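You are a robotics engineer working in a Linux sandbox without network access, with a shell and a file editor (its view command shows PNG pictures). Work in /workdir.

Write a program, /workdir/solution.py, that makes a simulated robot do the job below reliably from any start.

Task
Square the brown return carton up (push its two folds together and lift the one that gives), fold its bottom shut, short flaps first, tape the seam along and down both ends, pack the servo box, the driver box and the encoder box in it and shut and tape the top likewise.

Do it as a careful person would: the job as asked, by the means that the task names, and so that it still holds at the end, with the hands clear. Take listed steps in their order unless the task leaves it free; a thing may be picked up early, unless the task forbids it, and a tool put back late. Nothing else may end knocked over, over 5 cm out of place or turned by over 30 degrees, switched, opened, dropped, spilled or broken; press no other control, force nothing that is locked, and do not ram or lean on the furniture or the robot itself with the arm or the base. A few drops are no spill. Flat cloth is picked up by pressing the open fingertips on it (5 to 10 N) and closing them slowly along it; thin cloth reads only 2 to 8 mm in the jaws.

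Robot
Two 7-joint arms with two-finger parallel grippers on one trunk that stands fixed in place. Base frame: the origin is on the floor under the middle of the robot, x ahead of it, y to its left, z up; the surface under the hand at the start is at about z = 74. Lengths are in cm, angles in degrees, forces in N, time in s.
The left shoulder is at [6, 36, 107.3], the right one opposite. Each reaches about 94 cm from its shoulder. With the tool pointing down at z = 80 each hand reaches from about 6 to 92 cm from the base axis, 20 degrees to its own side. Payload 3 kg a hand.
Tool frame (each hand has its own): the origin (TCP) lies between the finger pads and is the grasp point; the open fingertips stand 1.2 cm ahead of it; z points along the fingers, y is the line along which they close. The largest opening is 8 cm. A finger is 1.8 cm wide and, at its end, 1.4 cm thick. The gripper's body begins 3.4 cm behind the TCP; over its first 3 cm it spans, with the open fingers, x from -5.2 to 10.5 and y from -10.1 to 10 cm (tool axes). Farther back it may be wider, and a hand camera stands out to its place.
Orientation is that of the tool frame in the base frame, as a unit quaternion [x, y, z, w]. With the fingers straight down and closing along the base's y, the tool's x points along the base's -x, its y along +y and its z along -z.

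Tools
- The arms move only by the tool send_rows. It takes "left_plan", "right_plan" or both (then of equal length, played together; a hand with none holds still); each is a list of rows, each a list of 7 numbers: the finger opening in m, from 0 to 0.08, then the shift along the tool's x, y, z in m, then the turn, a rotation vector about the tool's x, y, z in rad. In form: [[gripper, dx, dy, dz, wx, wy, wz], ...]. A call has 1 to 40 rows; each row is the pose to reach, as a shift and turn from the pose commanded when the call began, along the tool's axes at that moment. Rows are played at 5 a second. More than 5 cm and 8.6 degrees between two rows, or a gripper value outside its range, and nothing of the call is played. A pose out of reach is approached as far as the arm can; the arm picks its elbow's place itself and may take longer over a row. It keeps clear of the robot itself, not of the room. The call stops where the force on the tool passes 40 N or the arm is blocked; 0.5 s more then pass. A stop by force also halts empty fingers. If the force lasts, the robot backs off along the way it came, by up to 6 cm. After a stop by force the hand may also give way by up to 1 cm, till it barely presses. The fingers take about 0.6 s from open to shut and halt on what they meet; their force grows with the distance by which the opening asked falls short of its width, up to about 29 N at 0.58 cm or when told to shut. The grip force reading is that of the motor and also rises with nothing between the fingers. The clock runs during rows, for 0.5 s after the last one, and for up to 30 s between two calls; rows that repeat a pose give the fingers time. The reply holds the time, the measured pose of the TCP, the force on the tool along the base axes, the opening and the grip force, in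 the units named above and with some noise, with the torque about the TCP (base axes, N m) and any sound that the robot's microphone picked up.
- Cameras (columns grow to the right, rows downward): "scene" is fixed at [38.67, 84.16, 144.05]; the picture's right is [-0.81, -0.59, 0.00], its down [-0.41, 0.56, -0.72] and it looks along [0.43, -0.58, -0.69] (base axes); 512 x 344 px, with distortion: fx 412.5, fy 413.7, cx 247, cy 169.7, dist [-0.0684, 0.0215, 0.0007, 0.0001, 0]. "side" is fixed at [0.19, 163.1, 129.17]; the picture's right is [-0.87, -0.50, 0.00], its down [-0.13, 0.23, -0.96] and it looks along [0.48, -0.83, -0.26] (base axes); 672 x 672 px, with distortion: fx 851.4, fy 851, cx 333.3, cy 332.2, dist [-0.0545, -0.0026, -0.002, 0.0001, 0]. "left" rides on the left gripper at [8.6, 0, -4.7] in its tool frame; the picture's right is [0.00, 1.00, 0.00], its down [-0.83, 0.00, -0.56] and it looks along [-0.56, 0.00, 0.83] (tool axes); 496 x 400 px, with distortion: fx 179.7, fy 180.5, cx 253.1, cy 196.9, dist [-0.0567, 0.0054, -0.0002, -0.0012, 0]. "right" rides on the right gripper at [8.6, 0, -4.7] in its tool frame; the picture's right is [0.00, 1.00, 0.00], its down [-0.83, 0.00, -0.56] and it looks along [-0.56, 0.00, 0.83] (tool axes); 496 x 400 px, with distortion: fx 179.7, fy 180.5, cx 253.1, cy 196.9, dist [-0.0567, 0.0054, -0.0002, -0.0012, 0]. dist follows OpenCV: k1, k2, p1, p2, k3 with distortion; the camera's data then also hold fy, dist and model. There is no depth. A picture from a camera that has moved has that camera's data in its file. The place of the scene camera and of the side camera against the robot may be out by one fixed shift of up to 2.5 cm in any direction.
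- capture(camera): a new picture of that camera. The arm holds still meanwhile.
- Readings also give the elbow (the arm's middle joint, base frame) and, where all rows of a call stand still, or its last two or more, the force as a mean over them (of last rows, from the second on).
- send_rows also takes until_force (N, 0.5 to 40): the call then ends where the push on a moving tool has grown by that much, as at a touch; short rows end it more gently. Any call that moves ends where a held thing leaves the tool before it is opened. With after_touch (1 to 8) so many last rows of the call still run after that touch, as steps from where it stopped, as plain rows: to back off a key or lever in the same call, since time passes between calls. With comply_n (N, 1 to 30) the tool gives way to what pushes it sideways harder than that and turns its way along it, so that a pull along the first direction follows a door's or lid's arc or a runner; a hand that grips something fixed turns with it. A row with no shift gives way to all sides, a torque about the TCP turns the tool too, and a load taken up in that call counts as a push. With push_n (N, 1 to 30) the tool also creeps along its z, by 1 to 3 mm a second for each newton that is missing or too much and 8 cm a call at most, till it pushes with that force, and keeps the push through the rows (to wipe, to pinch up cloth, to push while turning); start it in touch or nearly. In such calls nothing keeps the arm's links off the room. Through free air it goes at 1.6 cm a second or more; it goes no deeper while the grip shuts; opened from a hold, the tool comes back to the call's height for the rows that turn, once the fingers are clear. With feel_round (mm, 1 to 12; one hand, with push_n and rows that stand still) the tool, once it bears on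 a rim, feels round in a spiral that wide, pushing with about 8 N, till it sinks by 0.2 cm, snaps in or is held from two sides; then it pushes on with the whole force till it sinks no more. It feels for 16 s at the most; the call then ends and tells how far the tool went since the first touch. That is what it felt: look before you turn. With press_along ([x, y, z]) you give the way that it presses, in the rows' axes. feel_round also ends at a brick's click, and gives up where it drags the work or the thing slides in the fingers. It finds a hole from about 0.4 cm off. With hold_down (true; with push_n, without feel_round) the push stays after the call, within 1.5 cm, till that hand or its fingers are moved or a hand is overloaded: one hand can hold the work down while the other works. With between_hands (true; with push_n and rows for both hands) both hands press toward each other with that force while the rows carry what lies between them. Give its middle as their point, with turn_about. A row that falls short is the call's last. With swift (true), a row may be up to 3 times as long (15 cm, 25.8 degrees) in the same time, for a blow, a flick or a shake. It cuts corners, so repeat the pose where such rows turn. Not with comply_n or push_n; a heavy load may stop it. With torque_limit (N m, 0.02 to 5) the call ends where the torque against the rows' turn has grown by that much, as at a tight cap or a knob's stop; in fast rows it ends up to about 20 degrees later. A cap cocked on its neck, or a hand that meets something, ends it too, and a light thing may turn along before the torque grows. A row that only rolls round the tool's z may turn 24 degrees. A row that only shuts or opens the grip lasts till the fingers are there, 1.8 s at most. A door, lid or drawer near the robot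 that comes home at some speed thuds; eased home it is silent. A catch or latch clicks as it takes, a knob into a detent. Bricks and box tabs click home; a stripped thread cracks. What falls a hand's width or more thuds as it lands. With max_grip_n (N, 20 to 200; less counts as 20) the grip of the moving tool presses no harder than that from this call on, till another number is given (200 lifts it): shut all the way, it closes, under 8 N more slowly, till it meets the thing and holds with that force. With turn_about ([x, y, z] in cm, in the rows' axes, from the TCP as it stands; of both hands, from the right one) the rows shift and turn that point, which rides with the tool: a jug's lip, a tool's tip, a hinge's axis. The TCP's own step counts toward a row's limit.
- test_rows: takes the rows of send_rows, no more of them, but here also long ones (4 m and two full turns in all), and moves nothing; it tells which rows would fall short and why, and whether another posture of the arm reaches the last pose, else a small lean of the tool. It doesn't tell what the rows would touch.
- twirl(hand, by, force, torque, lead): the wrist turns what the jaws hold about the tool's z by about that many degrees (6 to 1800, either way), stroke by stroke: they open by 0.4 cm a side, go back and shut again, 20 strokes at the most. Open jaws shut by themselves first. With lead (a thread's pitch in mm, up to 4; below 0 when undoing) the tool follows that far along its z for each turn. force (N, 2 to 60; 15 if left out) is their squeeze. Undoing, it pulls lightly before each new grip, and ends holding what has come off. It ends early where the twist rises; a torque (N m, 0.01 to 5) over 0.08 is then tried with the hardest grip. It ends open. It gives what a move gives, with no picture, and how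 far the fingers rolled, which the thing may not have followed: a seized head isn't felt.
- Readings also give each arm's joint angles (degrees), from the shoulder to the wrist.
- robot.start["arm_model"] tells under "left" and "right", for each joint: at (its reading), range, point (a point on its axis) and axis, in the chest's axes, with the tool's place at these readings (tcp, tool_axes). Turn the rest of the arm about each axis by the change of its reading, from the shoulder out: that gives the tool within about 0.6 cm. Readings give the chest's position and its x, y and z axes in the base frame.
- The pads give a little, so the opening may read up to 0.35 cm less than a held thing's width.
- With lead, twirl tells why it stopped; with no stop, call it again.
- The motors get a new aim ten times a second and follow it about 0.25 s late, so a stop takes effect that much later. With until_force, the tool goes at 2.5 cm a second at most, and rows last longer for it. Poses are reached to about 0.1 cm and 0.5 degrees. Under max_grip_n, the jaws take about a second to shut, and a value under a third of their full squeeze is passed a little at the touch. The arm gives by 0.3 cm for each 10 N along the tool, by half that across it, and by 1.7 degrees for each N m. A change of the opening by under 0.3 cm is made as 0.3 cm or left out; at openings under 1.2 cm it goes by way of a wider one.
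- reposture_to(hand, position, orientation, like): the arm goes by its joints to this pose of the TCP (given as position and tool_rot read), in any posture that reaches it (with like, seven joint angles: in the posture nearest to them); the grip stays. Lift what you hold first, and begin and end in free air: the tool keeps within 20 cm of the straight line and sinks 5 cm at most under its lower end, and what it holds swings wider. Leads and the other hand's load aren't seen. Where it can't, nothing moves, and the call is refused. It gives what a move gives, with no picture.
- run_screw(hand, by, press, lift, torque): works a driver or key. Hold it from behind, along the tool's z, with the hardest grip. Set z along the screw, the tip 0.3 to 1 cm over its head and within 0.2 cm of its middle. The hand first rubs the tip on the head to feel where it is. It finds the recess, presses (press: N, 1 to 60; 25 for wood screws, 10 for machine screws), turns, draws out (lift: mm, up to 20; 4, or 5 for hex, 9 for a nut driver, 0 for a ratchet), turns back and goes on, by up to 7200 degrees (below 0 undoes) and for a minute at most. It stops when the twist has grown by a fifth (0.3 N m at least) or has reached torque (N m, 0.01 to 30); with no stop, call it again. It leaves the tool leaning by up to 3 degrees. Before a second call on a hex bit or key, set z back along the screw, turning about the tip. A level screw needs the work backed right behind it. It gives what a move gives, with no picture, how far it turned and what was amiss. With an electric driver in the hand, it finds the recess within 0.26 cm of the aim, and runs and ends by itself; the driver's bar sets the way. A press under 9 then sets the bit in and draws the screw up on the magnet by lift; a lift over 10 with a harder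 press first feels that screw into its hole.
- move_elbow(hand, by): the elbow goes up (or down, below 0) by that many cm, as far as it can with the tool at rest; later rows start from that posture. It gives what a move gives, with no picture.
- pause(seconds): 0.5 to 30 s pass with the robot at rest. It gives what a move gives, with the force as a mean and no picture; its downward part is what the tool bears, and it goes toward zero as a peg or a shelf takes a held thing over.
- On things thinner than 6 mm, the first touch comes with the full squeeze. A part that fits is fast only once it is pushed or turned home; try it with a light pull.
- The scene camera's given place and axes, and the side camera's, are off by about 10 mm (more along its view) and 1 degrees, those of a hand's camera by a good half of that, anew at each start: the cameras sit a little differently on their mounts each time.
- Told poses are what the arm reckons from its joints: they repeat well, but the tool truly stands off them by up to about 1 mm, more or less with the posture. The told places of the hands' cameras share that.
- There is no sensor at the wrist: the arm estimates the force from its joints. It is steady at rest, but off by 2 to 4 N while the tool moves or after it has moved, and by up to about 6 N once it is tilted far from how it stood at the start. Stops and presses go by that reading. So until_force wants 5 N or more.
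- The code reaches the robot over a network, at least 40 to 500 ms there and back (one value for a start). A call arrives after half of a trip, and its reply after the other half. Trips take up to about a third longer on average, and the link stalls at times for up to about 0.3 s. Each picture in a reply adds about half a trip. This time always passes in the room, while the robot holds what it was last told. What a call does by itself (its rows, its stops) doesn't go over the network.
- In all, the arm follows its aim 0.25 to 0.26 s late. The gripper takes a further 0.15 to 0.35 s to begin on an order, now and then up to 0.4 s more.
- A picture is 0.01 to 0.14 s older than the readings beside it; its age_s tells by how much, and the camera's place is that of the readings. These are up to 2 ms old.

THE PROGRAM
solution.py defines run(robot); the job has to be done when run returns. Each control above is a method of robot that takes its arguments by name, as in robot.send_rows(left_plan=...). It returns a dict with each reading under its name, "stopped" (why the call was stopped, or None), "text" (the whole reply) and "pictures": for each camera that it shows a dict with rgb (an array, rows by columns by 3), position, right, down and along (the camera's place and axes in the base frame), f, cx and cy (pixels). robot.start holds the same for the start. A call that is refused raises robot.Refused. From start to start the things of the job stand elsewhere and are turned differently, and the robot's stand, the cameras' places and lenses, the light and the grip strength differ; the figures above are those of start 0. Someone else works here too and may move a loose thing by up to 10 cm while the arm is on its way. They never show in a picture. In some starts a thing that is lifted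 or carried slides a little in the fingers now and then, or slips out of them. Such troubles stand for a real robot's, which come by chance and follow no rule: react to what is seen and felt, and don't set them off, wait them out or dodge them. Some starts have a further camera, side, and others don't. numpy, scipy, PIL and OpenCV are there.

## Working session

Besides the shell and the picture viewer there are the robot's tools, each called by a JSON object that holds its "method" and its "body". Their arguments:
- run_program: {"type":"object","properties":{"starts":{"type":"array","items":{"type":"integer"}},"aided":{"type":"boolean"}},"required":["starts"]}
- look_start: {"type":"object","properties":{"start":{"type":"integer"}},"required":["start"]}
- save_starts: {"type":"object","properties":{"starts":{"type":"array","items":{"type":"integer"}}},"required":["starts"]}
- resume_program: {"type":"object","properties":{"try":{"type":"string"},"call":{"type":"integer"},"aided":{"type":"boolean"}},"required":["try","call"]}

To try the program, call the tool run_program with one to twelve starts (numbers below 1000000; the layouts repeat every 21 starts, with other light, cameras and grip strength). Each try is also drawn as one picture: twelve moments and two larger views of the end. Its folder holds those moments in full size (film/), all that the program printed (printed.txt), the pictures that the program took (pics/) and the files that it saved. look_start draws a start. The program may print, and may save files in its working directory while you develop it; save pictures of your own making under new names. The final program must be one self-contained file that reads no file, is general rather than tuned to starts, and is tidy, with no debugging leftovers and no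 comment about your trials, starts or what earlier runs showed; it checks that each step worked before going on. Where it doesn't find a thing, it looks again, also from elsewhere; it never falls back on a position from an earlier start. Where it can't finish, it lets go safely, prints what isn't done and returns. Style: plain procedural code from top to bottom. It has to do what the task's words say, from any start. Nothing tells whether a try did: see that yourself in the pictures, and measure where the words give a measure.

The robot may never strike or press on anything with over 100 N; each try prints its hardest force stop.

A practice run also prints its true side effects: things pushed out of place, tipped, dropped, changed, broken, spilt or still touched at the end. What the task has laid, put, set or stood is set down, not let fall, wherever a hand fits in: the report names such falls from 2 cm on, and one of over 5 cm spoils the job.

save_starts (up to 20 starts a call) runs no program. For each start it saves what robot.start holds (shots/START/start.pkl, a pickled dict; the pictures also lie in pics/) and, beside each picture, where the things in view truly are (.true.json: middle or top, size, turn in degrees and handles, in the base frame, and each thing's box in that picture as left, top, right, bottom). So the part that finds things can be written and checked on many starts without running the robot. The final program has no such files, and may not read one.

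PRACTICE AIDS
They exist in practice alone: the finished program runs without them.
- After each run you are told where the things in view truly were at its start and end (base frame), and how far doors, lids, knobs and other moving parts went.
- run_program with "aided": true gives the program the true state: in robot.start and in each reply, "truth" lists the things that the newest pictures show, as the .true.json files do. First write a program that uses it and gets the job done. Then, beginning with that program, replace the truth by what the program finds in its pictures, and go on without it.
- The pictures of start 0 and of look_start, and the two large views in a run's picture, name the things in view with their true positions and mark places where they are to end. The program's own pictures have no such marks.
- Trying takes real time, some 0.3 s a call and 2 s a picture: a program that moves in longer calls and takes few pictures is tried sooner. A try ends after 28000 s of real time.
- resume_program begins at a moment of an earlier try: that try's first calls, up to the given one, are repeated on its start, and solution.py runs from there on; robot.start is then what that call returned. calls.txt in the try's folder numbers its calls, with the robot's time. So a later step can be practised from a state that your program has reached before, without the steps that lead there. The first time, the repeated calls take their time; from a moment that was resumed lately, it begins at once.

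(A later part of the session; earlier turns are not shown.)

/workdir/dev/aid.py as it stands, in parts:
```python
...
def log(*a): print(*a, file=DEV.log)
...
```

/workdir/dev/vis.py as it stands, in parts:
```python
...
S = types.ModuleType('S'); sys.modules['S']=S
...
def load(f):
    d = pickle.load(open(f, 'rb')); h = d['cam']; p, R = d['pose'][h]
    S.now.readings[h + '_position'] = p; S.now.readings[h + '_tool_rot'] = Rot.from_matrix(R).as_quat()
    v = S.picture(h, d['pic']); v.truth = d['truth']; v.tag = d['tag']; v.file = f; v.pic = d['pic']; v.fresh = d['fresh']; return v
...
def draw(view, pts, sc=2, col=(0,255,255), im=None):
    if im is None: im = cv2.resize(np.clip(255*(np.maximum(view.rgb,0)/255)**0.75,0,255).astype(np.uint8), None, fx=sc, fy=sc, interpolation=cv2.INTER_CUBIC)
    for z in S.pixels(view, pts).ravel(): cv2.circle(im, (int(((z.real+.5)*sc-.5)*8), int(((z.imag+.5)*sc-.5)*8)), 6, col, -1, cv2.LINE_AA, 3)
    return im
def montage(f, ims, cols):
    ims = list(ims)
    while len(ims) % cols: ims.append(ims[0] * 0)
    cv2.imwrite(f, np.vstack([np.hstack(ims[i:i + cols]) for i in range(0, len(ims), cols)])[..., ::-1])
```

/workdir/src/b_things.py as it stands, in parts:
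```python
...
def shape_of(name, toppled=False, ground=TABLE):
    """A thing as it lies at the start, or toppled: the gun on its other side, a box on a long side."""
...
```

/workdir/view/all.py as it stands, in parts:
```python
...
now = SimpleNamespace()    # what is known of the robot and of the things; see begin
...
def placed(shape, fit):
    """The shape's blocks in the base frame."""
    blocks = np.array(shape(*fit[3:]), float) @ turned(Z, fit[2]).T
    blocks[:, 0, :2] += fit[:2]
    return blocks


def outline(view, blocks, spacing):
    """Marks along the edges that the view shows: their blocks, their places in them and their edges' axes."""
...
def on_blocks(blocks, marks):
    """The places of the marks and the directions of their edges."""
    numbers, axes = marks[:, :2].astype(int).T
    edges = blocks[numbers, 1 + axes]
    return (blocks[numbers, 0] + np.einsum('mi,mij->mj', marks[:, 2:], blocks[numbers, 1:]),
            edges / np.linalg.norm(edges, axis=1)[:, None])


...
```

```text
truly, at the start (base frame, cm): brown return carton middle [76.3, 31.4, 74.2], turned -100.0 degrees; servo box middle [84.7, 63.9, 76.1], turned -99.0 degrees; brown return carton inside top [72.4, 32.1, 81.3], turned -100.0 degrees; driver box middle [65.4, 50.8, 75.5], turned 36.0 degrees; encoder box middle [81.5, -23.2, 75.7], turned -162.0 degrees; brown return carton right bottom flap middle [65.9, 15.9, 74.4], turned to -0.0 degrees (shut 90.0, open 0.0); brown return carton back bottom flap middle [66.0, 19.0, 75.1], turned to 0.0 degrees (shut 90.0, open 0.0); red tape gun middle [76.4, -4.1, 76.9], turned 18.0 degrees; brown return carton back wall middle [74.0, 17.6, 75.1], turned to 178.0 degrees (shut 90.0, open 0.0); brown return carton back top flap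 middle [82.0, 16.3, 75.1], turned to 0.0 degrees (shut 90.0, open 0.0); brown return carton front bottom flap middle [68.3, 32.8, 74.2], turned to 0.0 degrees (shut 90.0, open 0.0); brown return carton left bottom flap middle [69.2, 35.7, 74.8], turned to 0.0 degrees (shut 90.0, open 0.0); brown return carton left wall middle [76.8, 34.4, 74.8], turned to 2.0 degrees (shut 90.0, open 0.0)
truly, at the end (base frame, cm): brown return carton middle [70.4, 17.8, 78.7], turned -91.0 degrees; servo box middle [63.5, 24.6, 76.8], turned 179.0 degrees; brown return carton inside top [63.2, 18.0, 74.8], turned -91.0 degrees; driver box middle [63.1, 12.2, 76.2], turned 178.0 degrees; encoder box middle [63.6, 17.6, 76.1], turned -1.0 degrees; brown return carton left top flap middle [63.3, 24.6, 82.9], turned to 90.0 degrees (shut 90.0, open 0.0); brown return carton left wall middle [63.4, 28.1, 78.7], turned to 89.5 degrees (shut 90.0, open 0.0); brown return carton back top flap middle [59.5, 18.0, 83.3], turned to 90.3 degrees (shut 90.0, open 0.0); brown return carton front top flap middle [66.8, 17.9, 83.3], turned to 90.3 degrees (shut 90.0, open 0.0); brown return carton left bottom flap middle [63.3, 24.6, 74.5], turned to 89.7 degrees (shut 90.0, open 0.0); brown return carton back wall middle [56.0, 18.0, 78.7], turned to 90.5 degrees (shut 90.0, open 0.0); brown return carton right top flap middle [63.0, 11.3, 82.9], turned to 90.0 degrees (shut 90.0, open 0.0); red tape gun middle [76.6, -3.9, 76.9], turned 19.0 degrees; brown return carton back bottom flap middle [59.5, 18.0, 74.2], turned to 90.0 degrees (shut 90.0, open 0.0); brown return carton right wall middle [62.9, 7.8, 78.7], turned to 89.5 degrees (shut 90.0, open 0.0); brown return carton front bottom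 flap middle [66.8, 17.9, 74.2], turned to 90.0 degrees (shut 90.0, open 0.0)
truly, parts that move: brown return carton right bottom flap turns from 90 (shut) to 0 (open) degrees: -0 at the start, -0 to 157.5 on the way, 89.7 at the end; brown return carton back bottom flap turns from 90 (shut) to 0 (open) degrees: 0 at the start, 0 to 90.8 on the way, 90 at the end; brown return carton back wall turns from 90 (shut) to 0 (open) degrees: 178 at the start, 49.6 to 178 on the way, 90.5 at the end; brown return carton back top flap turns from 90 (shut) to 0 (open) degrees: 0 at the start, -107.4 to 90.3 on the way, 90.3 at the end; brown return carton front bottom flap turns from 90 (shut) to 0 (open) degrees: 0 at the start, 0 to 90.6 on the way, 90 at the end; brown return carton left bottom flap turns from 90 (shut) to 0 (open) degrees: 0 at the start, 0 to 161.4 on the way, 89.7 at the end; brown return carton left wall turns from 90 (shut) to 0 (open) degrees: 2 at the start, 2 to 130.4 on the way, 89.5 at the end; brown return carton left top flap turns from 90 (shut) to 0 (open) degrees: 0 at the start, -135.3 to 122.8 on the way, 90 at the end
While 12: 280 stopped in row 4 (left hand): the held thing left the tool; the comman
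DONE

start 235: the program ran to its end; ended at 1155 s after 431 calls; force stops 0; side effects: none; picture: runs/105_start235/film.png
truly, at the start (base frame, cm): brown return carton middle [66.5, 30.0, 74.2], turned -85.0 degrees; servo box middle [68.7, 54.3, 76.1], turned 173.0 degrees; brown return carton inside top [62.6, 29.7, 81.3], turned -85.0 degrees; driver box middle [85.1, 47.5, 75.5], turned 121.0 degrees; encoder box middle [73.4, -17.3, 75.7], turned -153.0 degrees; brown return carton right bottom flap middle [60.4, 12.4, 74.4], turned to -0.0 degrees (shut 90.0, open 0.0); brown return carton back bottom flap middle [59.8, 15.3, 75.1], turned to 0.0 degrees (shut 90.0, open 0.0); brown return carton left bottom flap middle [58.5, 32.3, 74.8], turned to 0.0 degrees (shut 90.0, open 0.0); brown return carton right wall middle [68.2, 13.1, 74.4], turned to 2.0 degrees (shut 90.0, open 0.0); brown return carton front bottom flap middle [58.4, 29.3, 74.2], turned to 0.0 degrees (shut 90.0, open 0.0); brown return carton back wall middle [67.9, 16.1, 75.1], turned to 178.0 degrees (shut 90.0, open 0.0); brown return carton left wall middle [66.2, 33.0, 74.8], turned to 2.0 degrees (shut 90.0, open 0.0); red tape gun middle [75.8, -3.3, 76.9], turned -4.0 degrees
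truly, at the end (base frame, cm): brown return carton middle [70.4, 18.5, 78.7], turned -92.0 degrees; servo box middle [64.0, 25.2, 76.8], turned -3.0 degrees; brown return carton inside top [63.2, 18.8, 74.8], turned -92.0 degrees; driver box middle [63.7, 12.9, 76.2], turned -2.0 degrees; encoder box middle [63.8, 18.2, 76.0], turned -3.0 degrees; brown return carton left top flap middle [63.4, 25.5, 82.9], turned to 89.7 degrees (shut 90.0, open 0.0); brown return carton left wall middle [63.6, 29.0, 78.7], turned to 90.4 degrees (shut 90.0, open 0.0); brown return carton back top flap middle [59.6, 19.0, 83.3], turned to 90.0 degrees (shut 90.0, open 0.0); brown return carton front top flap middle [66.8, 18.7, 83.3], turned to 89.9 degrees (shut 90.0, open 0.0); brown return carton left bottom flap middle [63.4, 25.5, 74.5], turned to 89.7 degrees (shut 90.0, open 0.0); brown return carton back wall middle [56.0, 19.2, 78.7], turned to 89.6 degrees (shut 90.0, open 0.0); brown return carton right top flap middle [63.0, 12.2, 82.9], turned to 89.7 degrees (shut 90.0, open 0.0); brown return carton back bottom flap middle [59.6, 19.0, 74.2], turned to 90.0 degrees (shut 90.0, open 0.0); red tape gun middle [75.9, -3.1, 76.9], turned -4.0 degrees; brown return carton front bottom flap middle [66.8, 18.7, 74.2], turned to 90.0 degrees (shut 90.0, open 0.0); brown return carton right wall middle [62.8, 8.7, 78.7], turned to 90.4 degrees (shut 90.0, open 0.0)
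truly, parts that move: brown return carton right bottom flap turns from 90 (shut) to 0 (open) degrees: -0 at the start, -0 to 152.8 on the way, 89.7 at the end; brown return carton back bottom flap turns from 90 (shut) to 0 (open) degrees: 0 at the start, 0 to 90.2 on the way, 90 at the end; brown return carton left bottom flap turns from 90 (shut) to 0 (open) degrees: 0 at the start, 0 to 160.9 on the way, 89.7 at the end; brown return carton right wall turns from 90 (shut) to 0 (open) degrees: 2 at the start, 2 to 131.1 on the way, 90.4 at the end; brown return carton front bottom flap turns from 90 (shut) to 0 (open) degrees: 0 at the start, 0 to 90.1 on the way, 90 at the end; brown return carton back wall turns from 90 (shut) to 0 (open) degrees: 178 at the start, 48.9 to 178 on the way, 89.6 at the end; brown return carton left wall turns from 90 (shut) to 0 (open) degrees: 2 at the start, 2 to 131.1 on the way, 90.4 at the end; brown return carton left top flap turns from 90 (shut) to 0 (open) degrees: 0 at the start, -135.8 to 123.2 on the way, 89.7 at the end
DONE

start 236: the program ran to its end; ended at 1189 s after 480 calls; force stops 0; side effects: none; picture: runs/105_start236/film.png
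truly, at the start (base frame, cm): servo box middle [66.8, 55.7, 76.1], turned 105.0 degrees; brown return carton inside top [62.5, 32.7, 81.3], turned -82.0 degrees; driver box middle [72.5, 69.2, 75.5], turned 136.0 degrees; encoder box middle [76.5, -14.9, 75.7], turned 79.0 degrees; brown return carton right bottom flap middle [61.1, 15.3, 74.4], turned to -0.0 degrees (shut 90.0, open 0.0); brown return carton back bottom flap middle [60.3, 18.3, 75.1], turned to 0.0 degrees (shut 90.0, open 0.0); brown return carton back wall middle [68.3, 19.3, 75.1], turned to 178.0 degrees (shut 90.0, open 0.0); red tape gun middle [72.0, 3.8, 76.9], turned 1.0 degrees; brown return carton front bottom flap middle [58.4, 32.1, 74.2], turned to 0.0 degrees (shut 90.0, open 0.0); brown return carton left bottom flap middle [58.4, 35.2, 74.8], turned to 0.0 degrees (shut 90.0, open 0.0); brown return carton back top flap middle [76.4, 20.4, 75.1], turned to 0.0 degrees (shut 90.0, open 0.0); brown return carton left wall middle [66.1, 36.2, 74.8], turned to 2.0 degrees (shut 90.0, open 0.0)
truly, at the end (base frame, cm): brown return carton middle [70.3, 25.5, 78.7], turned -92.0 degrees; servo box middle [63.8, 32.2, 76.8], turned -2.0 degrees; brown return carton inside top [63.1, 25.8, 74.8], turned -92.0 degrees; driver box middle [63.5, 19.7, 76.2], turned -3.0 degrees; encoder box middle [63.4, 25.1, 76.2], turned 179.0 degrees; brown return carton left top flap middle [63.4, 32.4, 82.9], turned to 90.0 degrees (shut 90.0, open 0.0); brown return carton left wall middle [63.5, 35.9, 78.7], turned to 89.5 degrees (shut 90.0, open 0.0); brown return carton back top flap middle [59.5, 25.9, 83.3], turned to 90.2 degrees (shut 90.0, open 0.0); brown return carton front top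 flap middle [66.7, 25.7, 83.3], turned to 90.3 degrees (shut 90.0, open 0.0); brown return carton back wall middle [55.9, 26.0, 78.7], turned to 90.5 degrees (shut 90.0, open 0.0); brown return carton left bottom flap middle [63.4, 32.4, 74.5], turned to 89.7 degrees (shut 90.0, open 0.0); brown return carton right top flap middle [62.8, 19.2, 82.9], turned to 90.0 degrees (shut 90.0, open 0.0); brown return carton back bottom flap middle [59.5, 25.9, 74.2], turned to 90.0 degrees (shut 90.0, open 0.0); brown return carton front bottom flap middle [66.7, 25.7, 74.2], turned to 90.0 degrees (shut 90.0, open 0.0); brown return carton right wall middle [62.7, 15.6, 78.7], turned to 89.5 degrees (shut 90.0, open 0.0); brown return carton right bottom flap middle [62.8, 19.2, 74.5], turned to 89.7 degrees (shut 90.0, open 0.0)
truly, parts that move: brown return carton right bottom flap turns from 90 (shut) to 0 (open) degrees: -0 at the start, -0 to 158.9 on the way, 89.7 at the end; brown return carton back bottom flap turns from 90 (shut) to 0 (open) degrees: 0 at the start, 0 to 90.7 on the way, 90 at the end; brown return carton back wall turns from 90 (shut) to 0 (open) degrees: 178 at the start, 49.8 to 178 on the way, 90.5 at the end; brown return carton front bottom flap turns from 90 (shut) to 0 (open) degrees: 0 at the start, 0 to 90.7 on the way, 90 at the end; brown return carton left bottom flap turns from 90 (shut) to 0 (open) degrees: 0 at the start, 0 to 156.4 on the way, 89.7 at the end; brown return carton back top flap turns from 90 (shut) to 0 (open) degrees: 0 at the start, -102.7 to 90.2 on the way, 90.2 at the end; brown return carton left wall turns from 90 (shut) to 0 (open) degrees: 2 at the start, 2 to 130.2 on the way, 89.5 at the end; brown return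 carton left top flap turns from 90 (shut) to 0 (open) degrees: 0 at the start, -131.4 to 122.8 on the way, 90 at the end
While 3: 33 stopped in row 11 (right hand): the held thing left the tool; the comm
While 3: 49 stopped in row 4 (right hand): the held thing left the tool; the comma
While 3: 65 stopped in row 16 (right hand): the held thing left the tool; the comm
DONE

start 237: the program ran to its end; ended at 1121 s after 451 calls; force stops 1, the hardest at 40 N; side effects: none; picture: runs/105_start237/film.png
truly, at the start (base frame, cm): brown return carton middle [73.8, 34.0, 74.2], turned -99.0 degrees; servo box middle [65.6, 67.5, 76.1], turned 174.0 degrees; brown return carton inside top [69.9, 34.6, 81.3], turned -99.0 degrees; driver box middle [84.7, 67.3, 75.5], turned -116.0 degrees; encoder box middle [74.3, -18.6, 75.7], turned 60.0 degrees; brown return carton right bottom flap middle [63.5, 18.5, 74.4], turned to -0.0 degrees (shut 90.0, open 0.0); brown return carton back bottom flap middle [63.5, 21.5, 75.1], turned to 0.0 degrees (shut 90.0, open 0.0); brown return carton left bottom flap middle [66.6, 38.2, 74.8], turned to 0.0 degrees (shut 90.0, open 0.0); brown return carton right wall middle [71.1, 17.2, 74.4], turned to 2.0 degrees (shut 90.0, open 0.0); brown return carton front bottom flap middle [65.8, 35.3, 74.2], turned to 0.0 degrees (shut 90.0, open 0.0); brown return carton back wall middle [71.6, 20.2, 75.1], turned to 178.0 degrees (shut 90.0, open 0.0); brown return carton right top flap middle [78.8, 16.0, 74.4], turned to -0.0 degrees (shut 90.0, open 0.0); brown return carton left wall middle [74.3, 37.0, 74.8], turned to 2.0 degrees (shut 90.0, open 0.0); red tape gun middle [82.2, -1.8, 76.9], turned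 3.0 degrees; brown return carton back top flap middle [79.6, 18.9, 75.1], turned to 0.0 degrees (shut 90.0, open 0.0)
truly, at the end (base frame, cm): brown return carton middle [75.4, 20.0, 78.7], turned -91.0 degrees; servo box middle [68.5, 26.6, 76.8], turned -1.0 degrees; brown return carton inside top [68.2, 20.1, 74.8], turned -91.0 degrees; driver box middle [68.2, 14.1, 76.2], turned 179.0 degrees; encoder box middle [68.7, 19.6, 76.1], turned -180.0 degrees; brown return carton left top flap middle [68.3, 26.7, 82.9], turned to 90.0 degrees (shut 90.0, open 0.0); brown return carton left wall middle [68.4, 30.3, 78.7], turned to 89.8 degrees (shut 90.0, open 0.0); brown return carton back top flap middle [64.6, 20.1, 83.3], turned to 90.1 degrees (shut 90.0, open 0.0); brown return carton front top flap middle [71.8, 20.1, 83.3], turned to 90.3 degrees (shut 90.0, open 0.0); brown return carton back wall middle [61.0, 20.2, 78.7], turned to 90.2 degrees (shut 90.0, open 0.0); brown return carton left bottom flap middle [68.3, 26.7, 74.5], turned to 89.7 degrees (shut 90.0, open 0.0); brown return carton right top flap middle [68.1, 13.5, 82.9], turned to 90.0 degrees (shut 90.0, open 0.0); brown return carton back bottom flap middle [64.6, 20.1, 74.2], turned to 90.0 degrees (shut 90.0, open 0.0); brown return carton front bottom flap middle [71.8, 20.1, 74.2], turned to 90.0 degrees (shut 90.0, open 0.0)
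truly, parts that move: brown return carton right bottom flap turns from 90 (shut) to 0 (open) degrees: -0 at the start, -0 to 152.9 on the way, 89.7 at the end; brown return carton back bottom flap turns from 90 (shut) to 0 (open) degrees: 0 at the start, 0 to 90.5 on the way, 90 at the end; brown return carton left bottom flap turns from 90 (shut) to 0 (open) degrees: 0 at the start, 0 to 154.6 on the way, 89.7 at the end; brown return carton right wall turns from 90 (shut) to 0 (open) degrees: 2 at the start, 2 to 132 on the way, 89.8 at the end; brown return carton front bottom flap turns from 90 (shut) to 0 (open) degrees: 0 at the start, 0 to 90.5 on the way, 90 at the end; brown return carton back wall turns from 90 (shut) to 0 (open) degrees: 178 at the start, 48 to 178 on the way, 90.2 at the end; brown return carton right top flap turns from 90 (shut) to 0 (open) degrees: -0 at the start, -139.5 to 124.6 on the way, 90 at the end; brown return carton left wall turns from 90 (shut) to 0 (open) degrees: 2 at the start, 2 to 132 on the way, 89.8 at the end
While 16: 418 stopped in row 6 (right hand): the held thing left the tool; the comma
DONE

start 238: the program ran to its end; ended at 1371 s after 486 calls; force stops 0; side effects: none; picture: runs/105_start238/film.png
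truly, at the start (base frame, cm): brown return carton middle [73.1, 33.3, 74.2], turned -113.0 degrees; servo box middle [63.8, 52.3, 76.1], turned 94.0 degrees; brown return carton inside top [69.5, 34.9, 81.3], turned -113.0 degrees; driver box middle [78.9, 62.4, 75.5], turned 155.0 degrees; encoder box middle [80.3, -22.4, 75.7], turned -132.0 degrees; red tape gun middle [72.2, -3.5, 76.9], turned -1.0 degrees; brown return carton right top flap middle [73.6, 14.6, 74.4], turned to -0.0 degrees (shut 90.0, open 0.0); brown return carton right wall middle [66.4, 17.6, 74.4], turned to 2.0 degrees (shut 90.0, open 0.0); brown return carton back top flap middle [75.1, 17.2, 75.1], turned to 0.0 degrees (shut 90.0, open 0.0); brown return carton back wall middle [67.6, 20.4, 75.1], turned to 178.0 degrees (shut 90.0, open 0.0); brown return carton right bottom flap middle [59.3, 20.7, 74.4], turned to -0.0 degrees (shut 90.0, open 0.0); brown return carton back bottom flap middle [60.1, 23.6, 75.1], turned to 0.0 degrees (shut 90.0, open 0.0); brown return carton front top flap middle [80.6, 30.1, 74.2], turned to 0.0 degrees (shut 90.0, open 0.0); brown return carton left top flap middle [81.4, 33.0, 74.8], turned to 0.0 degrees (shut 90.0, open 0.0); brown return carton front bottom flap middle [65.7, 36.5, 74.2], turned to 0.0 degrees (shut 90.0, open 0.0); brown return carton left wall middle [74.3, 36.1, 74.8], turned to 2.0 degrees (shut 90.0, open 0.0)
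truly, at the end (base frame, cm): brown return carton middle [70.6, 19.1, 78.7], turned -91.0 degrees; servo box middle [64.0, 25.4, 76.8], turned 0.0 degrees; brown return carton inside top [63.4, 19.2, 74.8], turned -91.0 degrees; driver box middle [64.0, 13.4, 76.2], turned 0.0 degrees; encoder box middle [64.3, 19.6, 76.2], turned 0.0 degrees; brown return carton left top flap middle [63.5, 25.8, 82.9], turned to 89.7 degrees (shut 90.0, open 0.0); brown return carton left wall middle [63.5, 29.3, 78.7], turned to 90.0 degrees (shut 90.0, open 0.0); brown return carton back top flap middle [59.8, 19.2, 83.3], turned to 90.0 degrees (shut 90.0, open 0.0); brown return carton front top flap middle [67.0, 19.1, 83.3], turned to 90.0 degrees (shut 90.0, open 0.0); brown return carton left bottom flap middle [63.5, 25.8, 74.5], turned to 89.7 degrees (shut 90.0, open 0.0); brown return carton back wall middle [56.2, 19.2, 78.7], turned to 90.0 degrees (shut 90.0, open 0.0); red tape gun middle [72.4, -3.2, 76.9], turned -1.0 degrees; brown return carton right top flap middle [63.3, 12.5, 82.9], turned to 89.7 degrees (shut 90.0, open 0.0); brown return carton back bottom flap middle [59.8, 19.2, 74.2], turned to 90.0 degrees (shut 90.0, open 0.0); brown return carton front bottom flap middle [67.0, 19.1, 74.2], turned to 90.0 degrees (shut 90.0, open 0.0); brown return carton right wall middle [63.3, 9.0, 78.7], turned to 90.0 degrees (shut 90.0, open 0.0)
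truly, parts that move: brown return carton right top flap turns from 90 (shut) to 0 (open) degrees: -0 at the start, -138.5 to 126.9 on the way, 89.7 at the end; brown return carton right wall turns from 90 (shut) to 0 (open) degrees: 2 at the start, 2 to 130.7 on the way, 90 at the end; brown return carton back top flap turns from 90 (shut) to 0 (open) degrees: 0 at the start, -104 to 90 on the way, 90 at the end; brown return carton back wall turns from 90 (shut) to 0 (open) degrees: 178 at the start, 49.3 to 178 on the way, 90 at the end; brown return carton right bottom flap turns from 90 (shut) to 0 (open) degrees: -0 at the start, -0 to 160.7 on the way, 89.7 at the end; brown return carton back bottom flap turns from 90 (shut) to 0 (open) degrees: 0 at the start, 0 to 90.5 on the way, 90 at the end; brown return carton front top flap turns from 90 (shut) to 0 (open) degrees: 0 at the start, -95.8 to 90 on the way, 90 at the end; brown return carton left top flap turns from 90 (shut) to 0 (open) degrees: 0 at the start, -135.2 to 122.9 on the way, 89.7 at the end
While 3: 49 stopped in row 8 (right hand): the held thing left the tool; the comma
While 3: 65 stopped in row 8 (right hand): the held thing left the tool; the comma
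DONE

start 239: the program ran to its end; ended at 1115 s after 437 calls; force stops 0; side effects: none; picture: runs/105_start239/film.png
truly, at the start (base frame, cm): brown return carton middle [73.6, 28.4, 74.2], turned -85.0 degrees; servo box middle [75.4, 51.1, 76.1], turned -178.0 degrees; brown return carton inside top [69.6, 28.1, 81.3], turned -85.0 degrees; driver box middle [82.7, 69.5, 75.5], turned -10.0 degrees; encoder box middle [69.9, -24.6, 75.7], turned -20.0 degrees; brown return carton right bottom flap middle [67.2, 10.8, 74.4], turned to -0.0 degrees (shut 90.0, open 0.0); brown return carton back bottom flap middle [66.6, 13.8, 75.1], turned to 0.0 degrees (shut 90.0, open 0.0); brown return carton back wall middle [74.7, 14.4, 75.1], turned to 178.0 degrees (shut 90.0, open 0.0); red tape gun middle [77.8, -3.0, 76.9], turned -13.0 degrees; brown return carton back top flap middle [82.8, 15.1, 75.1], turned to 0.0 degrees (shut 90.0, open 0.0); brown return carton front bottom flap middle [65.5, 27.7, 74.2], turned to 0.0 degrees (shut 90.0, open 0.0); brown return carton left bottom flap middle [65.6, 30.8, 74.8], turned to 0.0 degrees (shut 90.0, open 0.0); brown return carton left wall middle [73.4, 31.4, 74.8], turned to 2.0 degrees (shut 90.0, open 0.0); brown return carton front top flap middle [81.7, 29.0, 74.2], turned to 0.0 degrees (shut 90.0, open 0.0)
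truly, at the end (base frame, cm): brown return carton middle [75.4, 18.8, 78.7], turned -93.0 degrees; servo box middle [68.9, 24.9, 76.8], turned -1.0 degrees; brown return carton inside top [68.2, 19.1, 74.8], turned -93.0 degrees; driver box middle [68.4, 13.0, 76.2], turned 177.0 degrees; encoder box middle [68.7, 18.3, 76.2], turned 178.0 degrees; brown return carton left top flap middle [68.6, 25.6, 82.9], turned to 89.9 degrees (shut 90.0, open 0.0); brown return carton left wall middle [68.7, 29.2, 78.7], turned to 89.3 degrees (shut 90.0, open 0.0); brown return carton back top flap middle [64.6, 19.1, 83.3], turned to 90.3 degrees (shut 90.0, open 0.0); brown return carton front top flap middle [71.8, 18.9, 83.3], turned to 90.3 degrees (shut 90.0, open 0.0); brown return carton back wall middle [61.1, 19.3, 78.7], turned to 90.7 degrees (shut 90.0, open 0.0); brown return carton left bottom flap middle [68.6, 25.6, 74.5], turned to 89.7 degrees (shut 90.0, open 0.0); brown return carton right top flap middle [67.9, 12.4, 82.9], turned to 89.9 degrees (shut 90.0, open 0.0); brown return carton back bottom flap middle [64.6, 19.1, 74.2], turned to 90.0 degrees (shut 90.0, open 0.0); red tape gun middle [77.9, -2.7, 76.9], turned -13.0 degrees; brown return carton front bottom flap middle [71.8, 18.9, 74.2], turned to 90.0 degrees (shut 90.0, open 0.0); brown return carton right wall middle [67.8, 8.8, 78.7], turned to 89.3 degrees (shut 90.0, open 0.0)
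truly, parts that move: brown return carton right bottom flap turns from 90 (shut) to 0 (open) degrees: -0 at the start, -0 to 158 on the way, 89.7 at the end; brown return carton back bottom flap turns from 90 (shut) to 0 (open) degrees: 0 at the start, 0 to 90.1 on the way, 90 at the end; brown return carton back wall turns from 90 (shut) to 0 (open) degrees: 178 at the start, 48 to 178 on the way, 90.7 at the end; brown return carton back top flap turns from 90 (shut) to 0 (open) degrees: 0 at the start, -102.9 to 90.3 on the way, 90.3 at the end; brown return carton front bottom flap turns from 90 (shut) to 0 (open) degrees: 0 at the start, 0 to 90.1 on the way, 90 at the end; brown return carton left bottom flap turns from 90 (shut) to 0 (open) degrees: 0 at the start, 0 to 157.3 on the way, 89.7 at the end; brown return carton left wall turns from 90 (shut) to 0 (open) degrees: 2 at the start, 2 to 132 on the way, 89.3 at the end; brown return carton front top flap turns from 90 (shut) to 0 (open) degrees: 0 at the start, -96.3 to 90.3 on the way, 90.3 at the end
DONE

start 240: the program ran to its end; ended at 1067 s after 422 calls; force stops 0; side effects: none; picture: runs/105_start240/film.png
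truly, at the start (base frame, cm): brown return carton middle [70.8, 41.8, 74.2], turned -88.0 degrees; servo box middle [69.0, 61.1, 76.1], turned -105.0 degrees; brown return carton inside top [66.8, 41.6, 81.3], turned -88.0 degrees; driver box middle [69.5, 71.5, 75.5], turned 174.0 degrees; encoder box middle [67.8, -16.4, 75.7], turned -87.0 degrees; brown return carton left bottom flap middle [62.9, 44.5, 74.8], turned to 0.0 degrees (shut 90.0, open 0.0); brown return carton front bottom flap middle [62.6, 41.5, 74.2], turned to 0.0 degrees (shut 90.0, open 0.0); brown return carton right bottom flap middle [63.7, 24.5, 74.4], turned to -0.0 degrees (shut 90.0, open 0.0); red tape gun middle [72.3, 4.1, 76.9], turned -10.0 degrees; brown return carton back bottom flap middle [63.2, 27.5, 75.1], turned to 0.0 degrees (shut 90.0, open 0.0); brown return carton left wall middle [70.7, 44.8, 74.8], turned to 2.0 degrees (shut 90.0, open 0.0); brown return carton back wall middle [71.3, 27.8, 75.1], turned to 178.0 degrees (shut 90.0, open 0.0)
truly, at the end (base frame, cm): brown return carton middle [70.6, 26.0, 78.7], turned -92.0 degrees; servo box middle [64.3, 32.7, 76.8], turned 176.0 degrees; brown return carton inside top [63.4, 26.2, 74.8], turned -92.0 degrees; driver box middle [64.0, 20.1, 76.2], turned -2.0 degrees; encoder box middle [64.3, 25.7, 76.0], turned -1.0 degrees; brown return carton left top flap middle [63.6, 32.9, 82.9], turned to 89.7 degrees (shut 90.0, open 0.0); brown return carton left wall middle [63.7, 36.4, 78.7], turned to 90.1 degrees (shut 90.0, open 0.0); brown return carton back top flap middle [59.8, 26.4, 83.3], turned to 89.7 degrees (shut 90.0, open 0.0); brown return carton front top flap middle [67.0, 26.1, 83.3],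 turned to 89.9 degrees (shut 90.0, open 0.0); brown return carton back wall middle [56.2, 26.5, 78.7], turned to 89.9 degrees (shut 90.0, open 0.0); brown return carton left bottom flap middle [63.6, 32.9, 74.5], turned to 89.7 degrees (shut 90.0, open 0.0); brown return carton right top flap middle [63.2, 19.6, 82.9], turned to 89.7 degrees (shut 90.0, open 0.0); brown return carton back bottom flap middle [59.8, 26.4, 74.2], turned to 90.0 degrees (shut 90.0, open 0.0); brown return carton front bottom flap middle [67.0, 26.1, 74.2], turned to 90.0 degrees (shut 90.0, open 0.0); brown return carton right wall middle [63.1, 16.1, 78.7], turned to 90.1 degrees (shut 90.0, open 0.0); brown return carton right bottom flap middle [63.2, 19.6, 74.5], turned to 89.7 degrees (shut 90.0, open 0.0)
truly, parts that move: brown return carton left bottom flap turns from 90 (shut) to 0 (open) degrees: 0 at the start, 0 to 158.6 on the way, 89.7 at the end; brown return carton front bottom flap turns from 90 (shut) to 0 (open) degrees: 0 at the start, 0 to 90.2 on the way, 90 at the end; brown return carton right bottom flap turns from 90 (shut) to 0 (open) degrees: -0 at the start, -0 to 158.5 on the way, 89.7 at the end; brown return carton back bottom flap turns from 90 (shut) to 0 (open) degrees: 0 at the start, 0 to 90.4 on the way, 90 at the end; brown return carton left wall turns from 90 (shut) to 0 (open) degrees: 2 at the start, 2 to 131 on the way, 90.1 at the end; brown return carton back wall turns from 90 (shut) to 0 (open) degrees: 178 at the start, 49 to 178 on the way, 89.9 at the end; brown return carton left top flap turns from 90 (shut) to 0 (open) degrees: 0 at the start, -136.7 to 122.9 on the way, 89.7 at the end; brown return carton front top flap turns from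 90 (shut) to 0 (open) degrees: 0 at the start, -98.6 to 89.9 on the way, 89.9 at the end
DONE

start 241: the program ran to its end; ended at 408 s after 263 calls; force stops 0; side effects: none; picture: runs/105_start241/film.png
truly, at the start (base frame, cm): brown return carton middle [65.0, 32.2, 74.2], turned -67.0 degrees; servo box middle [68.6, 51.1, 76.1], turned -60.0 degrees; brown return carton inside top [61.3, 30.6, 81.3], turned -67.0 degrees; driver box middle [80.0, 57.3, 75.5], turned -145.0 degrees; encoder box middle [81.4, -21.1, 75.7], turned -47.0 degrees; brown return carton right bottom flap middle [64.6, 13.5, 74.4], turned to -0.0 degrees (shut 90.0, open 0.0); red tape gun middle [78.8, -2.1, 76.9], turned 8.0 degrees; brown return carton back bottom flap middle [63.0, 16.1, 75.1], turned to 0.0 degrees (shut 90.0, open 0.0); brown return carton right wall middle [71.7, 16.5, 74.4], turned to 2.0 degrees (shut 90.0, open 0.0); brown return carton back wall middle [70.5, 19.3, 75.1], turned to 178.0 degrees (shut 90.0, open 0.0); brown return carton right top flap middle [78.8, 19.6, 74.4], turned to -0.0 degrees (shut 90.0, open 0.0); brown return carton back top flap middle [78.0, 22.5, 75.1], turned to 0.0 degrees (shut 90.0, open 0.0); brown return carton left bottom flap middle [56.7, 31.9, 74.8], turned to 0.0 degrees (shut 90.0, open 0.0); brown return carton front bottom flap middle [57.5, 29.0, 74.2], turned to 0.0 degrees (shut 90.0, open 0.0); brown return carton left wall middle [63.8, 34.9, 74.8], turned to 2.0 degrees (shut 90.0, open 0.0); brown return carton front top flap middle [72.4, 35.4, 74.2], turned to 0.0 degrees (shut 90.0, open 0.0)
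truly, at the end (base frame, cm): brown return carton middle [65.0, 32.2, 74.2], turned -67.0 degrees; servo box middle [62.3, 57.9, 76.1], turned 0.0 degrees; brown return carton inside top [61.3, 30.6, 81.3], turned -67.0 degrees; driver box middle [80.0, 57.3, 75.5], turned -145.0 degrees; encoder box middle [60.1, -18.5, 75.7], turned 180.0 degrees; brown return carton left wall middle [63.8, 34.9, 74.8], turned to 2.0 degrees (shut 90.0, open 0.0); brown return carton left bottom flap middle [56.7, 31.9, 74.8], turned to 0.0 degrees (shut 90.0, open 0.0); brown return carton left top flap middle [70.9, 38.0, 74.8], turned to 0.0 degrees (shut 90.0, open 0.0); brown return carton front bottom flap middle [57.5, 29.0, 74.2], turned to 0.0 degrees (shut 90.0, open 0.0); brown return carton front top flap middle [72.4, 35.4, 74.2], turned to 0.0 degrees (shut 90.0, open 0.0); brown return carton back wall middle [70.5, 19.3, 75.1], turned to 178.0 degrees (shut 90.0, open 0.0); brown return carton back bottom flap middle [63.0, 16.1, 75.1], turned to 0.0 degrees (shut 90.0, open 0.0); brown return carton back top flap middle [78.0, 22.5, 75.1], turned to 0.0 degrees (shut 90.0, open 0.0); red tape gun middle [78.8, -2.1, 76.9], turned 8.0 degrees
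truly, parts that move: brown return carton right bottom flap turns from 90 (shut) to 0 (open) degrees: -0 at the start, -0 to -0 on the way, -0 at the end; brown return carton back bottom flap turns from 90 (shut) to 0 (open) degrees: 0 at the start, 0 to 0 on the way, 0 at the end; brown return carton right wall turns from 90 (shut) to 0 (open) degrees: 2 at the start, 2 to 2 on the way, 2 at the end; brown return carton back wall turns from 90 (shut) to 0 (open) degrees: 178 at the start, 178 to 178 on the way, 178 at the end; brown return carton right top flap turns from 90 (shut) to 0 (open) degrees: -0 at the start, -0 to -0 on the way, -0 at the end; brown return carton back top flap turns from 90 (shut) to 0 (open) degrees: 0 at the start, 0 to 0 on the way, 0 at the end; brown return carton left bottom flap turns from 90 (shut) to 0 (open) degrees: 0 at the start, 0 to 0 on the way, 0 at the end; brown return carton front bottom flap turns from 90 (shut) to 0 (open) degrees: 0 at the start, 0 to 0 on the way, 0 at the end
While 3: 126 the encoder box was not found
While 3: 134 the encoder box has been moved
While 3: 142 the encoder box has been moved
While 3: 150 the encoder box has been moved
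While 3: the encoder box was not found

start 242: the program ran to its end; ended at 1149 s after 439 calls; force stops 0; side effects: none; picture: runs/105_start242/film.png
truly, at the start (base frame, cm): servo box middle [75.7, 68.7, 76.1], turned -180.0 degrees; brown return carton inside top [68.3, 36.0, 81.3], turned -90.0 degrees; driver box middle [67.7, 57.2, 75.5], turned -73.0 degrees; encoder box middle [64.7, -14.8, 75.7], turned -165.0 degrees; brown return carton right bottom flap middle [64.6, 19.0, 74.4], turned to -0.0 degrees (shut 90.0, open 0.0); brown return carton back bottom flap middle [64.2, 22.0, 75.1], turned to 0.0 degrees (shut 90.0, open 0.0); red tape gun middle [75.2, 2.4, 76.9], turned 2.0 degrees; brown return carton left bottom flap middle [64.6, 39.0, 74.8], turned to 0.0 degrees (shut 90.0, open 0.0); brown return carton front bottom flap middle [64.2, 36.0, 74.2], turned to 0.0 degrees (shut 90.0, open 0.0); brown return carton right wall middle [72.3, 19.0, 74.4], turned to 2.0 degrees (shut 90.0, open 0.0); brown return carton back wall middle [72.3, 22.0, 75.1], turned to 178.0 degrees (shut 90.0, open 0.0)
truly, at the end (base frame, cm): brown return carton middle [70.8, 24.0, 78.7], turned -92.0 degrees; servo box middle [64.4, 30.6, 76.8], turned 0.0 degrees; brown return carton inside top [63.6, 24.2, 74.8], turned -92.0 degrees; driver box middle [64.1, 18.3, 76.2], turned 177.0 degrees; encoder box middle [64.5, 23.7, 76.1], turned -1.0 degrees; brown return carton left top flap middle [63.8, 30.9, 82.9], turned to 90.0 degrees (shut 90.0, open 0.0); brown return carton left wall middle [63.9, 34.4, 78.7], turned to 90.2 degrees (shut 90.0, open 0.0); brown return carton back top flap middle [60.0, 24.4, 83.3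], turned to 90.3 degrees (shut 90.0, open 0.0); brown return carton front top flap middle [67.2, 24.1, 83.3], turned to 90.3 degrees (shut 90.0, open 0.0); brown return carton back wall middle [56.4, 24.5, 78.7], turned to 89.8 degrees (shut 90.0, open 0.0); brown return carton left bottom flap middle [63.8, 30.9, 74.5], turned to 89.7 degrees (shut 90.0, open 0.0); brown return carton right top flap middle [63.4, 17.6, 82.9], turned to 90.0 degrees (shut 90.0, open 0.0); brown return carton back bottom flap middle [60.0, 24.4, 74.2], turned to 90.0 degrees (shut 90.0, open 0.0); brown return carton front bottom flap middle [67.2, 24.1, 74.2], turned to 90.0 degrees (shut 90.0, open 0.0); brown return carton right wall middle [63.3, 14.1, 78.7], turned to 90.2 degrees (shut 90.0, open 0.0); brown return carton right bottom flap middle [63.4, 17.6, 74.5], turned to 89.7 degrees (shut 90.0, open 0.0)
truly, parts that move: brown return carton right bottom flap turns from 90 (shut) to 0 (open) degrees: -0 at the start, -0 to 155.7 on the way, 89.7 at the end; brown return carton back bottom flap turns from 90 (shut) to 0 (open) degrees: 0 at the start, 0 to 90.5 on the way, 90 at the end; brown return carton left bottom flap turns from 90 (shut) to 0 (open) degrees: 0 at the start, 0 to 157.9 on the way, 89.7 at the end; brown return carton front bottom flap turns from 90 (shut) to 0 (open) degrees: 0 at the start, 0 to 90.7 on the way, 90 at the end; brown return carton right wall turns from 90 (shut) to 0 (open) degrees: 2 at the start, 2 to 131.5 on the way, 90.2 at the end; brown return carton back wall turns from 90 (shut) to 0 (open) degrees: 178 at the start, 48.5 to 178 on the way, 89.8 at the end; brown return carton left wall turns from 90 (shut) to 0 (open) degrees: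 2 at the start, 2 to 131.5 on the way, 90.2 at the end; brown return carton left top flap turns from 90 (shut) to 0 (open) degrees: 0 at the start, -138.1 to 122.8 on the way, 90 at the end
DONE
```

```bash
cd /workdir && grep -v "survey:\|rest_both\|place_elbow" runs/105_start241/log.txt | cut -c1-170 | head -70; grep -n -B6 -A6 "passed its limit" runs/105_start237/log.txt | cut -c1-190
```

```text
#### 1 finding the table and the things t=27
22 look_down:673 L68.1,51.4,89.3 F1,1,2 |   
24 look_down:673 L68.2,51.0,89.4 F0,-0,2 |   
   found servo box [68.51 51.12] -60 s0.91 err [-0.09  0.02] -0.0
26 pick_up:842 L68.6,51.1,82.2 F0,0,2 o7.41 |   
   pre servo box s0.90
28 pick_up:845 L68.5,51.2,77.2 F1,0,3 o7.41 |   
29 shut_jaws:836 L68.5,51.2,77.2 F1,-0,3 o5.13 |   
   grip left 17.5
30 put_down:861 L62.2,58.0,78.6 F0,0,-2 o5.13 | [servo_62.3,57.9,77.5_y0_t0]  
31 put_down:862 L62.2,58.0,77.3 F-0,-1,-1 o5.13 | [servo_62.2,57.9,76.2_y0_t0]  
32 release:855 L62.1,58.0,77.4 F-0,-1,1 o7.45 | [servo_62.3,57.9,76.1_y0_t0]  
33 put_down:864 L62.1,58.0,85.3 F2,0,2 o7.45 |   
34 look_down:673 L61.9,58.1,89.4 F1,-0,2 |   
36 look_down:673 L61.8,57.9,89.4 F1,0,2 |   
   found servo box [62.16 57.98] -0 s0.90 err [-0.14  0.08] -0.2
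38 rest:249 L58.0,46.0,106.0 F0,-0,2 |   
#### 2 moving the servo box aside t=70
39 rest:249 |   
#### 3 moving the driver box aside t=71
TROUBLE 3 126 the encoder box was not found
127 rest:249 |   
128 rest:249 |   
129 look_down:673 R80.5,-21.6,89.3 F-0,-1,-0 |   
131 look_down:673 R80.4,-21.4,89.4 F0,-2,-1 |   
   found encoder box [ 80.24 -21.06] -48 s0.57 err [-1.16  0.04] -0.7
133 pick_up:842 R80.3,-21.1,81.7 F-0,-1,0 o7.21 |   
   pre encoder box s0.27
TROUBLE 3 134 the encoder box has been moved
135 rest:249 |   
136 rest:249 R58.1,-25.0,106.1 F0,-1,-1 |   
137 look_down:673 R79.9,-21.3,89.3 F2,-1,-0 |   
139 look_down:673 |   
   found encoder box [ 80.74 -21.64] -48 s0.61 err [-0.66 -0.54] -0.8
141 pick_up:842 R80.8,-21.6,81.8 F1,-2,-0 o7.21 q-4,60,23 |   
   pre encoder box s0.22
TROUBLE 3 142 the encoder box has been moved
143 rest:249 |   
144 rest:249 R58.0,-25.1,106.0 F1,-1,-0 |   
145 look_down:673 R80.4,-21.9,89.3 F1,-1,1 |   
147 look_down:673 R80.4,-21.7,89.4 F-0,1,-0 |   
   found encoder box [ 80.75 -21.68] -48 s0.59 err [-0.65 -0.58] -0.6
149 pick_up:842 R80.8,-21.7,81.7 F0,-1,-0 o7.21 q-8,62,29 |   
   pre encoder box s0.26
TROUBLE 3 150 the encoder box has been moved
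151 rest:249 |   
152 rest:249 R58.0,-25.0,106.0 F-0,-1,-1 q-14,-2,25 |   
154 look_down:673 R80.6,-22.1,89.5 F1,-2,1 |   
156 look_down:673 R80.4,-21.7,89.3 F1,-1,1 |   
   found encoder box [ 80.77 -21.66] -48 s0.57 err [-0.63 -0.56] -0.6
158 pick_up:842 R80.7,-21.6,81.6 F1,-2,-0 o7.21 |   
   pre encoder box s0.37
160 pick_up:845 R80.7,-21.6,76.7 F2,-2,-0 o7.21 |   
161 shut_jaws:836 R80.7,-21.6,76.7 F1,-2,-1 o4.93 | [encod_80.8,-21.7,75.7_y-48_t0]  
   grip right 17.9
162 put_down:861 R60.1,-18.5,78.0 F-1,-1,-2 o4.93 | [encod_60.0,-18.5,77.0_y-180_t0]  
163 put_down:862 R60.2,-18.5,76.8 F0,-2,-1 o4.93 | [encod_60.1,-18.5,75.8_y180_t0]  
164 release:855 R60.2,-18.5,76.8 F0,-1,-0 o7.21 | [encod_60.1,-18.5,75.7_y180_t0]  
165 put_down:864 R60.2,-18.5,84.8 F-1,-1,-2 o7.21 |   
166 look_down:673 R60.0,-18.8,89.4 F0,-2,1 |   
168 look_down:673 R59.8,-18.6,89.4 F-0,-2,-0 |   
191 look_down:673 R59.8,-19.2,89.4 F-0,-2,1 |   
193 look_down:673 R59.6,-18.9,89.3 F1,-1,-0 |   
217 look_down:673 R59.8,-19.1,89.3 F-0,-1,0 |   
219 look_down:673 R59.6,-18.9,89.4 F1,-2,-0 |   
TROUBLE 3 263 the encoder box was not found
268-289 look_down:673 L67.3,61.1,89.4 F-1,2,1 |   
269-291 look_down:673 L67.3,60.9,89.3 F-0,1,2 |   
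270-   found driver box [66.42 61.06] 0 s0.73 err [-0.68  0.46] 0.4
271-293 pick_up:842 L66.6,61.0,82.1 F-0,0,-1 o6.80 |   
272-   pre driver box s0.75
273-295 pick_up:845 L66.6,61.0,77.1 F1,2,1 o6.80 |   
274:296 shut_jaws:836 L66.6,61.0,77.1 F1,-1,1 o4.87 | [drive_67.1,60.8,75.5_y0_t0]  stopped in row 1 (left hand): the force on the tool passed its limit at 40 N (the readings are from after 
275-   grip left 0.0
276-297 pack:1010 L66.6,61.0,78.2 F-0,2,-0 o4.48 | [drive_67.2,60.9,76.5_y0_t0]  
277-298 pack:1011 L67.8,9.4,93.2 F1,3,-0 o4.48 q-6,28,30 | bb=90 fb=90 ft=-48 rb=91 [drive_67.3,8.8,91.6_y180_t16]  
278-299 pack:1012 L67.8,9.5,79.0 F0,2,2 o4.48 q-1,44,23 | ft=-53 [drive_67.4,8.9,77.2_y-179_t16]  
279-300 release:855 L67.8,9.5,79.0 F0,2,3 o5.18 q-1,44,23 | rb=90 [drive_67.4,8.7,76.3_y179_t0]  
280-301 pack:1017 L67.7,9.7,81.8 F0,1,-1 o5.18 q-3,41,25 | ft=-48 [drive_67.4,8.7,76.2_y179_t0]  
```

```bash
cd /workdir && cat > dev/t.py <<'EOF'
exec(open('/workdir/dev/vis.py').read())
for run in ('105_start241','105_start237'):
    fs=sorted(glob.glob('runs/%s/look_*'%run))
    d=pickle.load(open(fs[20],'rb')); print(run,d['mount'],d['edge'])
    os.system("grep 'found\\|carton [obt]' runs/%s/log.txt | cut -c1-100 | head -14"%run)
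fs=sorted(glob.glob('runs/105_start241/look_*'))
d=pickle.load(open(fs[20],'rb')); S.now.mount.update(d['mount']); S.now.edge=d['edge']
ims=[]
for f in fs:
    d=pickle.load(open(f,'rb'))
    if d['call'] in (130,132,134,167,169,192):
        v=load(f); t=v.truth['encoder box']; bl=S.placed(S.shape_of('encoder box'),np.r_[t['centre'][:2],t['yaw']])
        im=draw(v,S.on_blocks(bl,S.outline(v,bl,1.2))[0],sc=2)[100:700,200:800]; ims.append(im)
montage('/tmp/v.png',ims,3)
EOF
python3 dev/t.py
```

```text
   found servo box [68.51 51.12] -60 s0.91 err [-0.09  0.02] -0.0
   found servo box [62.16 57.98] -0 s0.90 err [-0.14  0.08] -0.2
TROUBLE 3 126 the encoder box was not found
   found encoder box [ 80.24 -21.06] -48 s0.57 err [-1.16  0.04] -0.7
   found encoder box [ 80.74 -21.64] -48 s0.61 err [-0.66 -0.54] -0.8
   found encoder box [ 80.75 -21.68] -48 s0.59 err [-0.65 -0.58] -0.6
   found encoder box [ 80.77 -21.66] -48 s0.57 err [-0.63 -0.56] -0.6
TROUBLE 3 263 the encoder box was not found
   found encoder box [ 74.3  -18.45] 60 s0.84 err [0.   0.15] -0.3
   found encoder box [ 64.83 -18.39] -0 s0.79 err [-0.07  0.11] -0.3
   found tape gun [82.16 -1.65] 3 s0.88 err [-0.04  0.15] -0.3
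   found tape gun [86.08 -7.43] 0 s0.85 err [-0.12  0.07] 0.1
   found flat carton [72.54 27.05] -99 s0.85 err [-0.16 -0.03] -0.1
   found flat carton [68.63 18.71] -91 s0.83 err [-0.05 -0.09] -0.0
   carton open [68.73 17.91] 89 sh-67 s0.71 [] err [0.05 0.29] 0.4
   carton open [68.64 16.94] 89 sh-1 s0.63 [] err [-0.06  0.37] -0.2
   carton bottom [67.99 18.28] 91 sh2 s0.58 [-2 -5  2 -1] err [0.01 0.3 ] 0.8 true [0, 0, 0, 0]
   carton bottom [68.07 18.45] 90 sh0 s0.59 [110 103   2  -2] err [-0.01  0.36] 0.4 true [93, 92, 0,
   carton bottom [68.47 18.34] 91 sh1 s0.65 [ 98 108  43  40] err [-0.11  0.23] 0.2 true [93, 92, 41
   found tape gun [86.09 -7.45] -0 s0.87 err [-0.11  0.05] -0.2
   carton bottom [68.15 -0.8 ] 175 sh0 s0.68 [107  89  50  45] err [0.1  0.35] -0.2 true [93, 92, 47
   carton bottom [68.54 -0.63] 176 sh-3 s0.62 [] err [-0.29  0.31] 0.4 true [93, 92, 90, 90]
105_start241 {'left': array([ 0.12, -0.3 ,  0.82,  0.18, -0.06, -0.4 ]), 'right': array([-0.62, -0.75,  0.53, -0.35, -0.79,  0.5 ])} 53.666026338485594
105_start237 {'left': array([ 0.22,  0.22,  0.3 , -0.42,  0.36,  0.48]), 'right': array([ 0.83,  1.04, -0.04, -0.21, -0.34,  0.12])} 58.581399729732176
```

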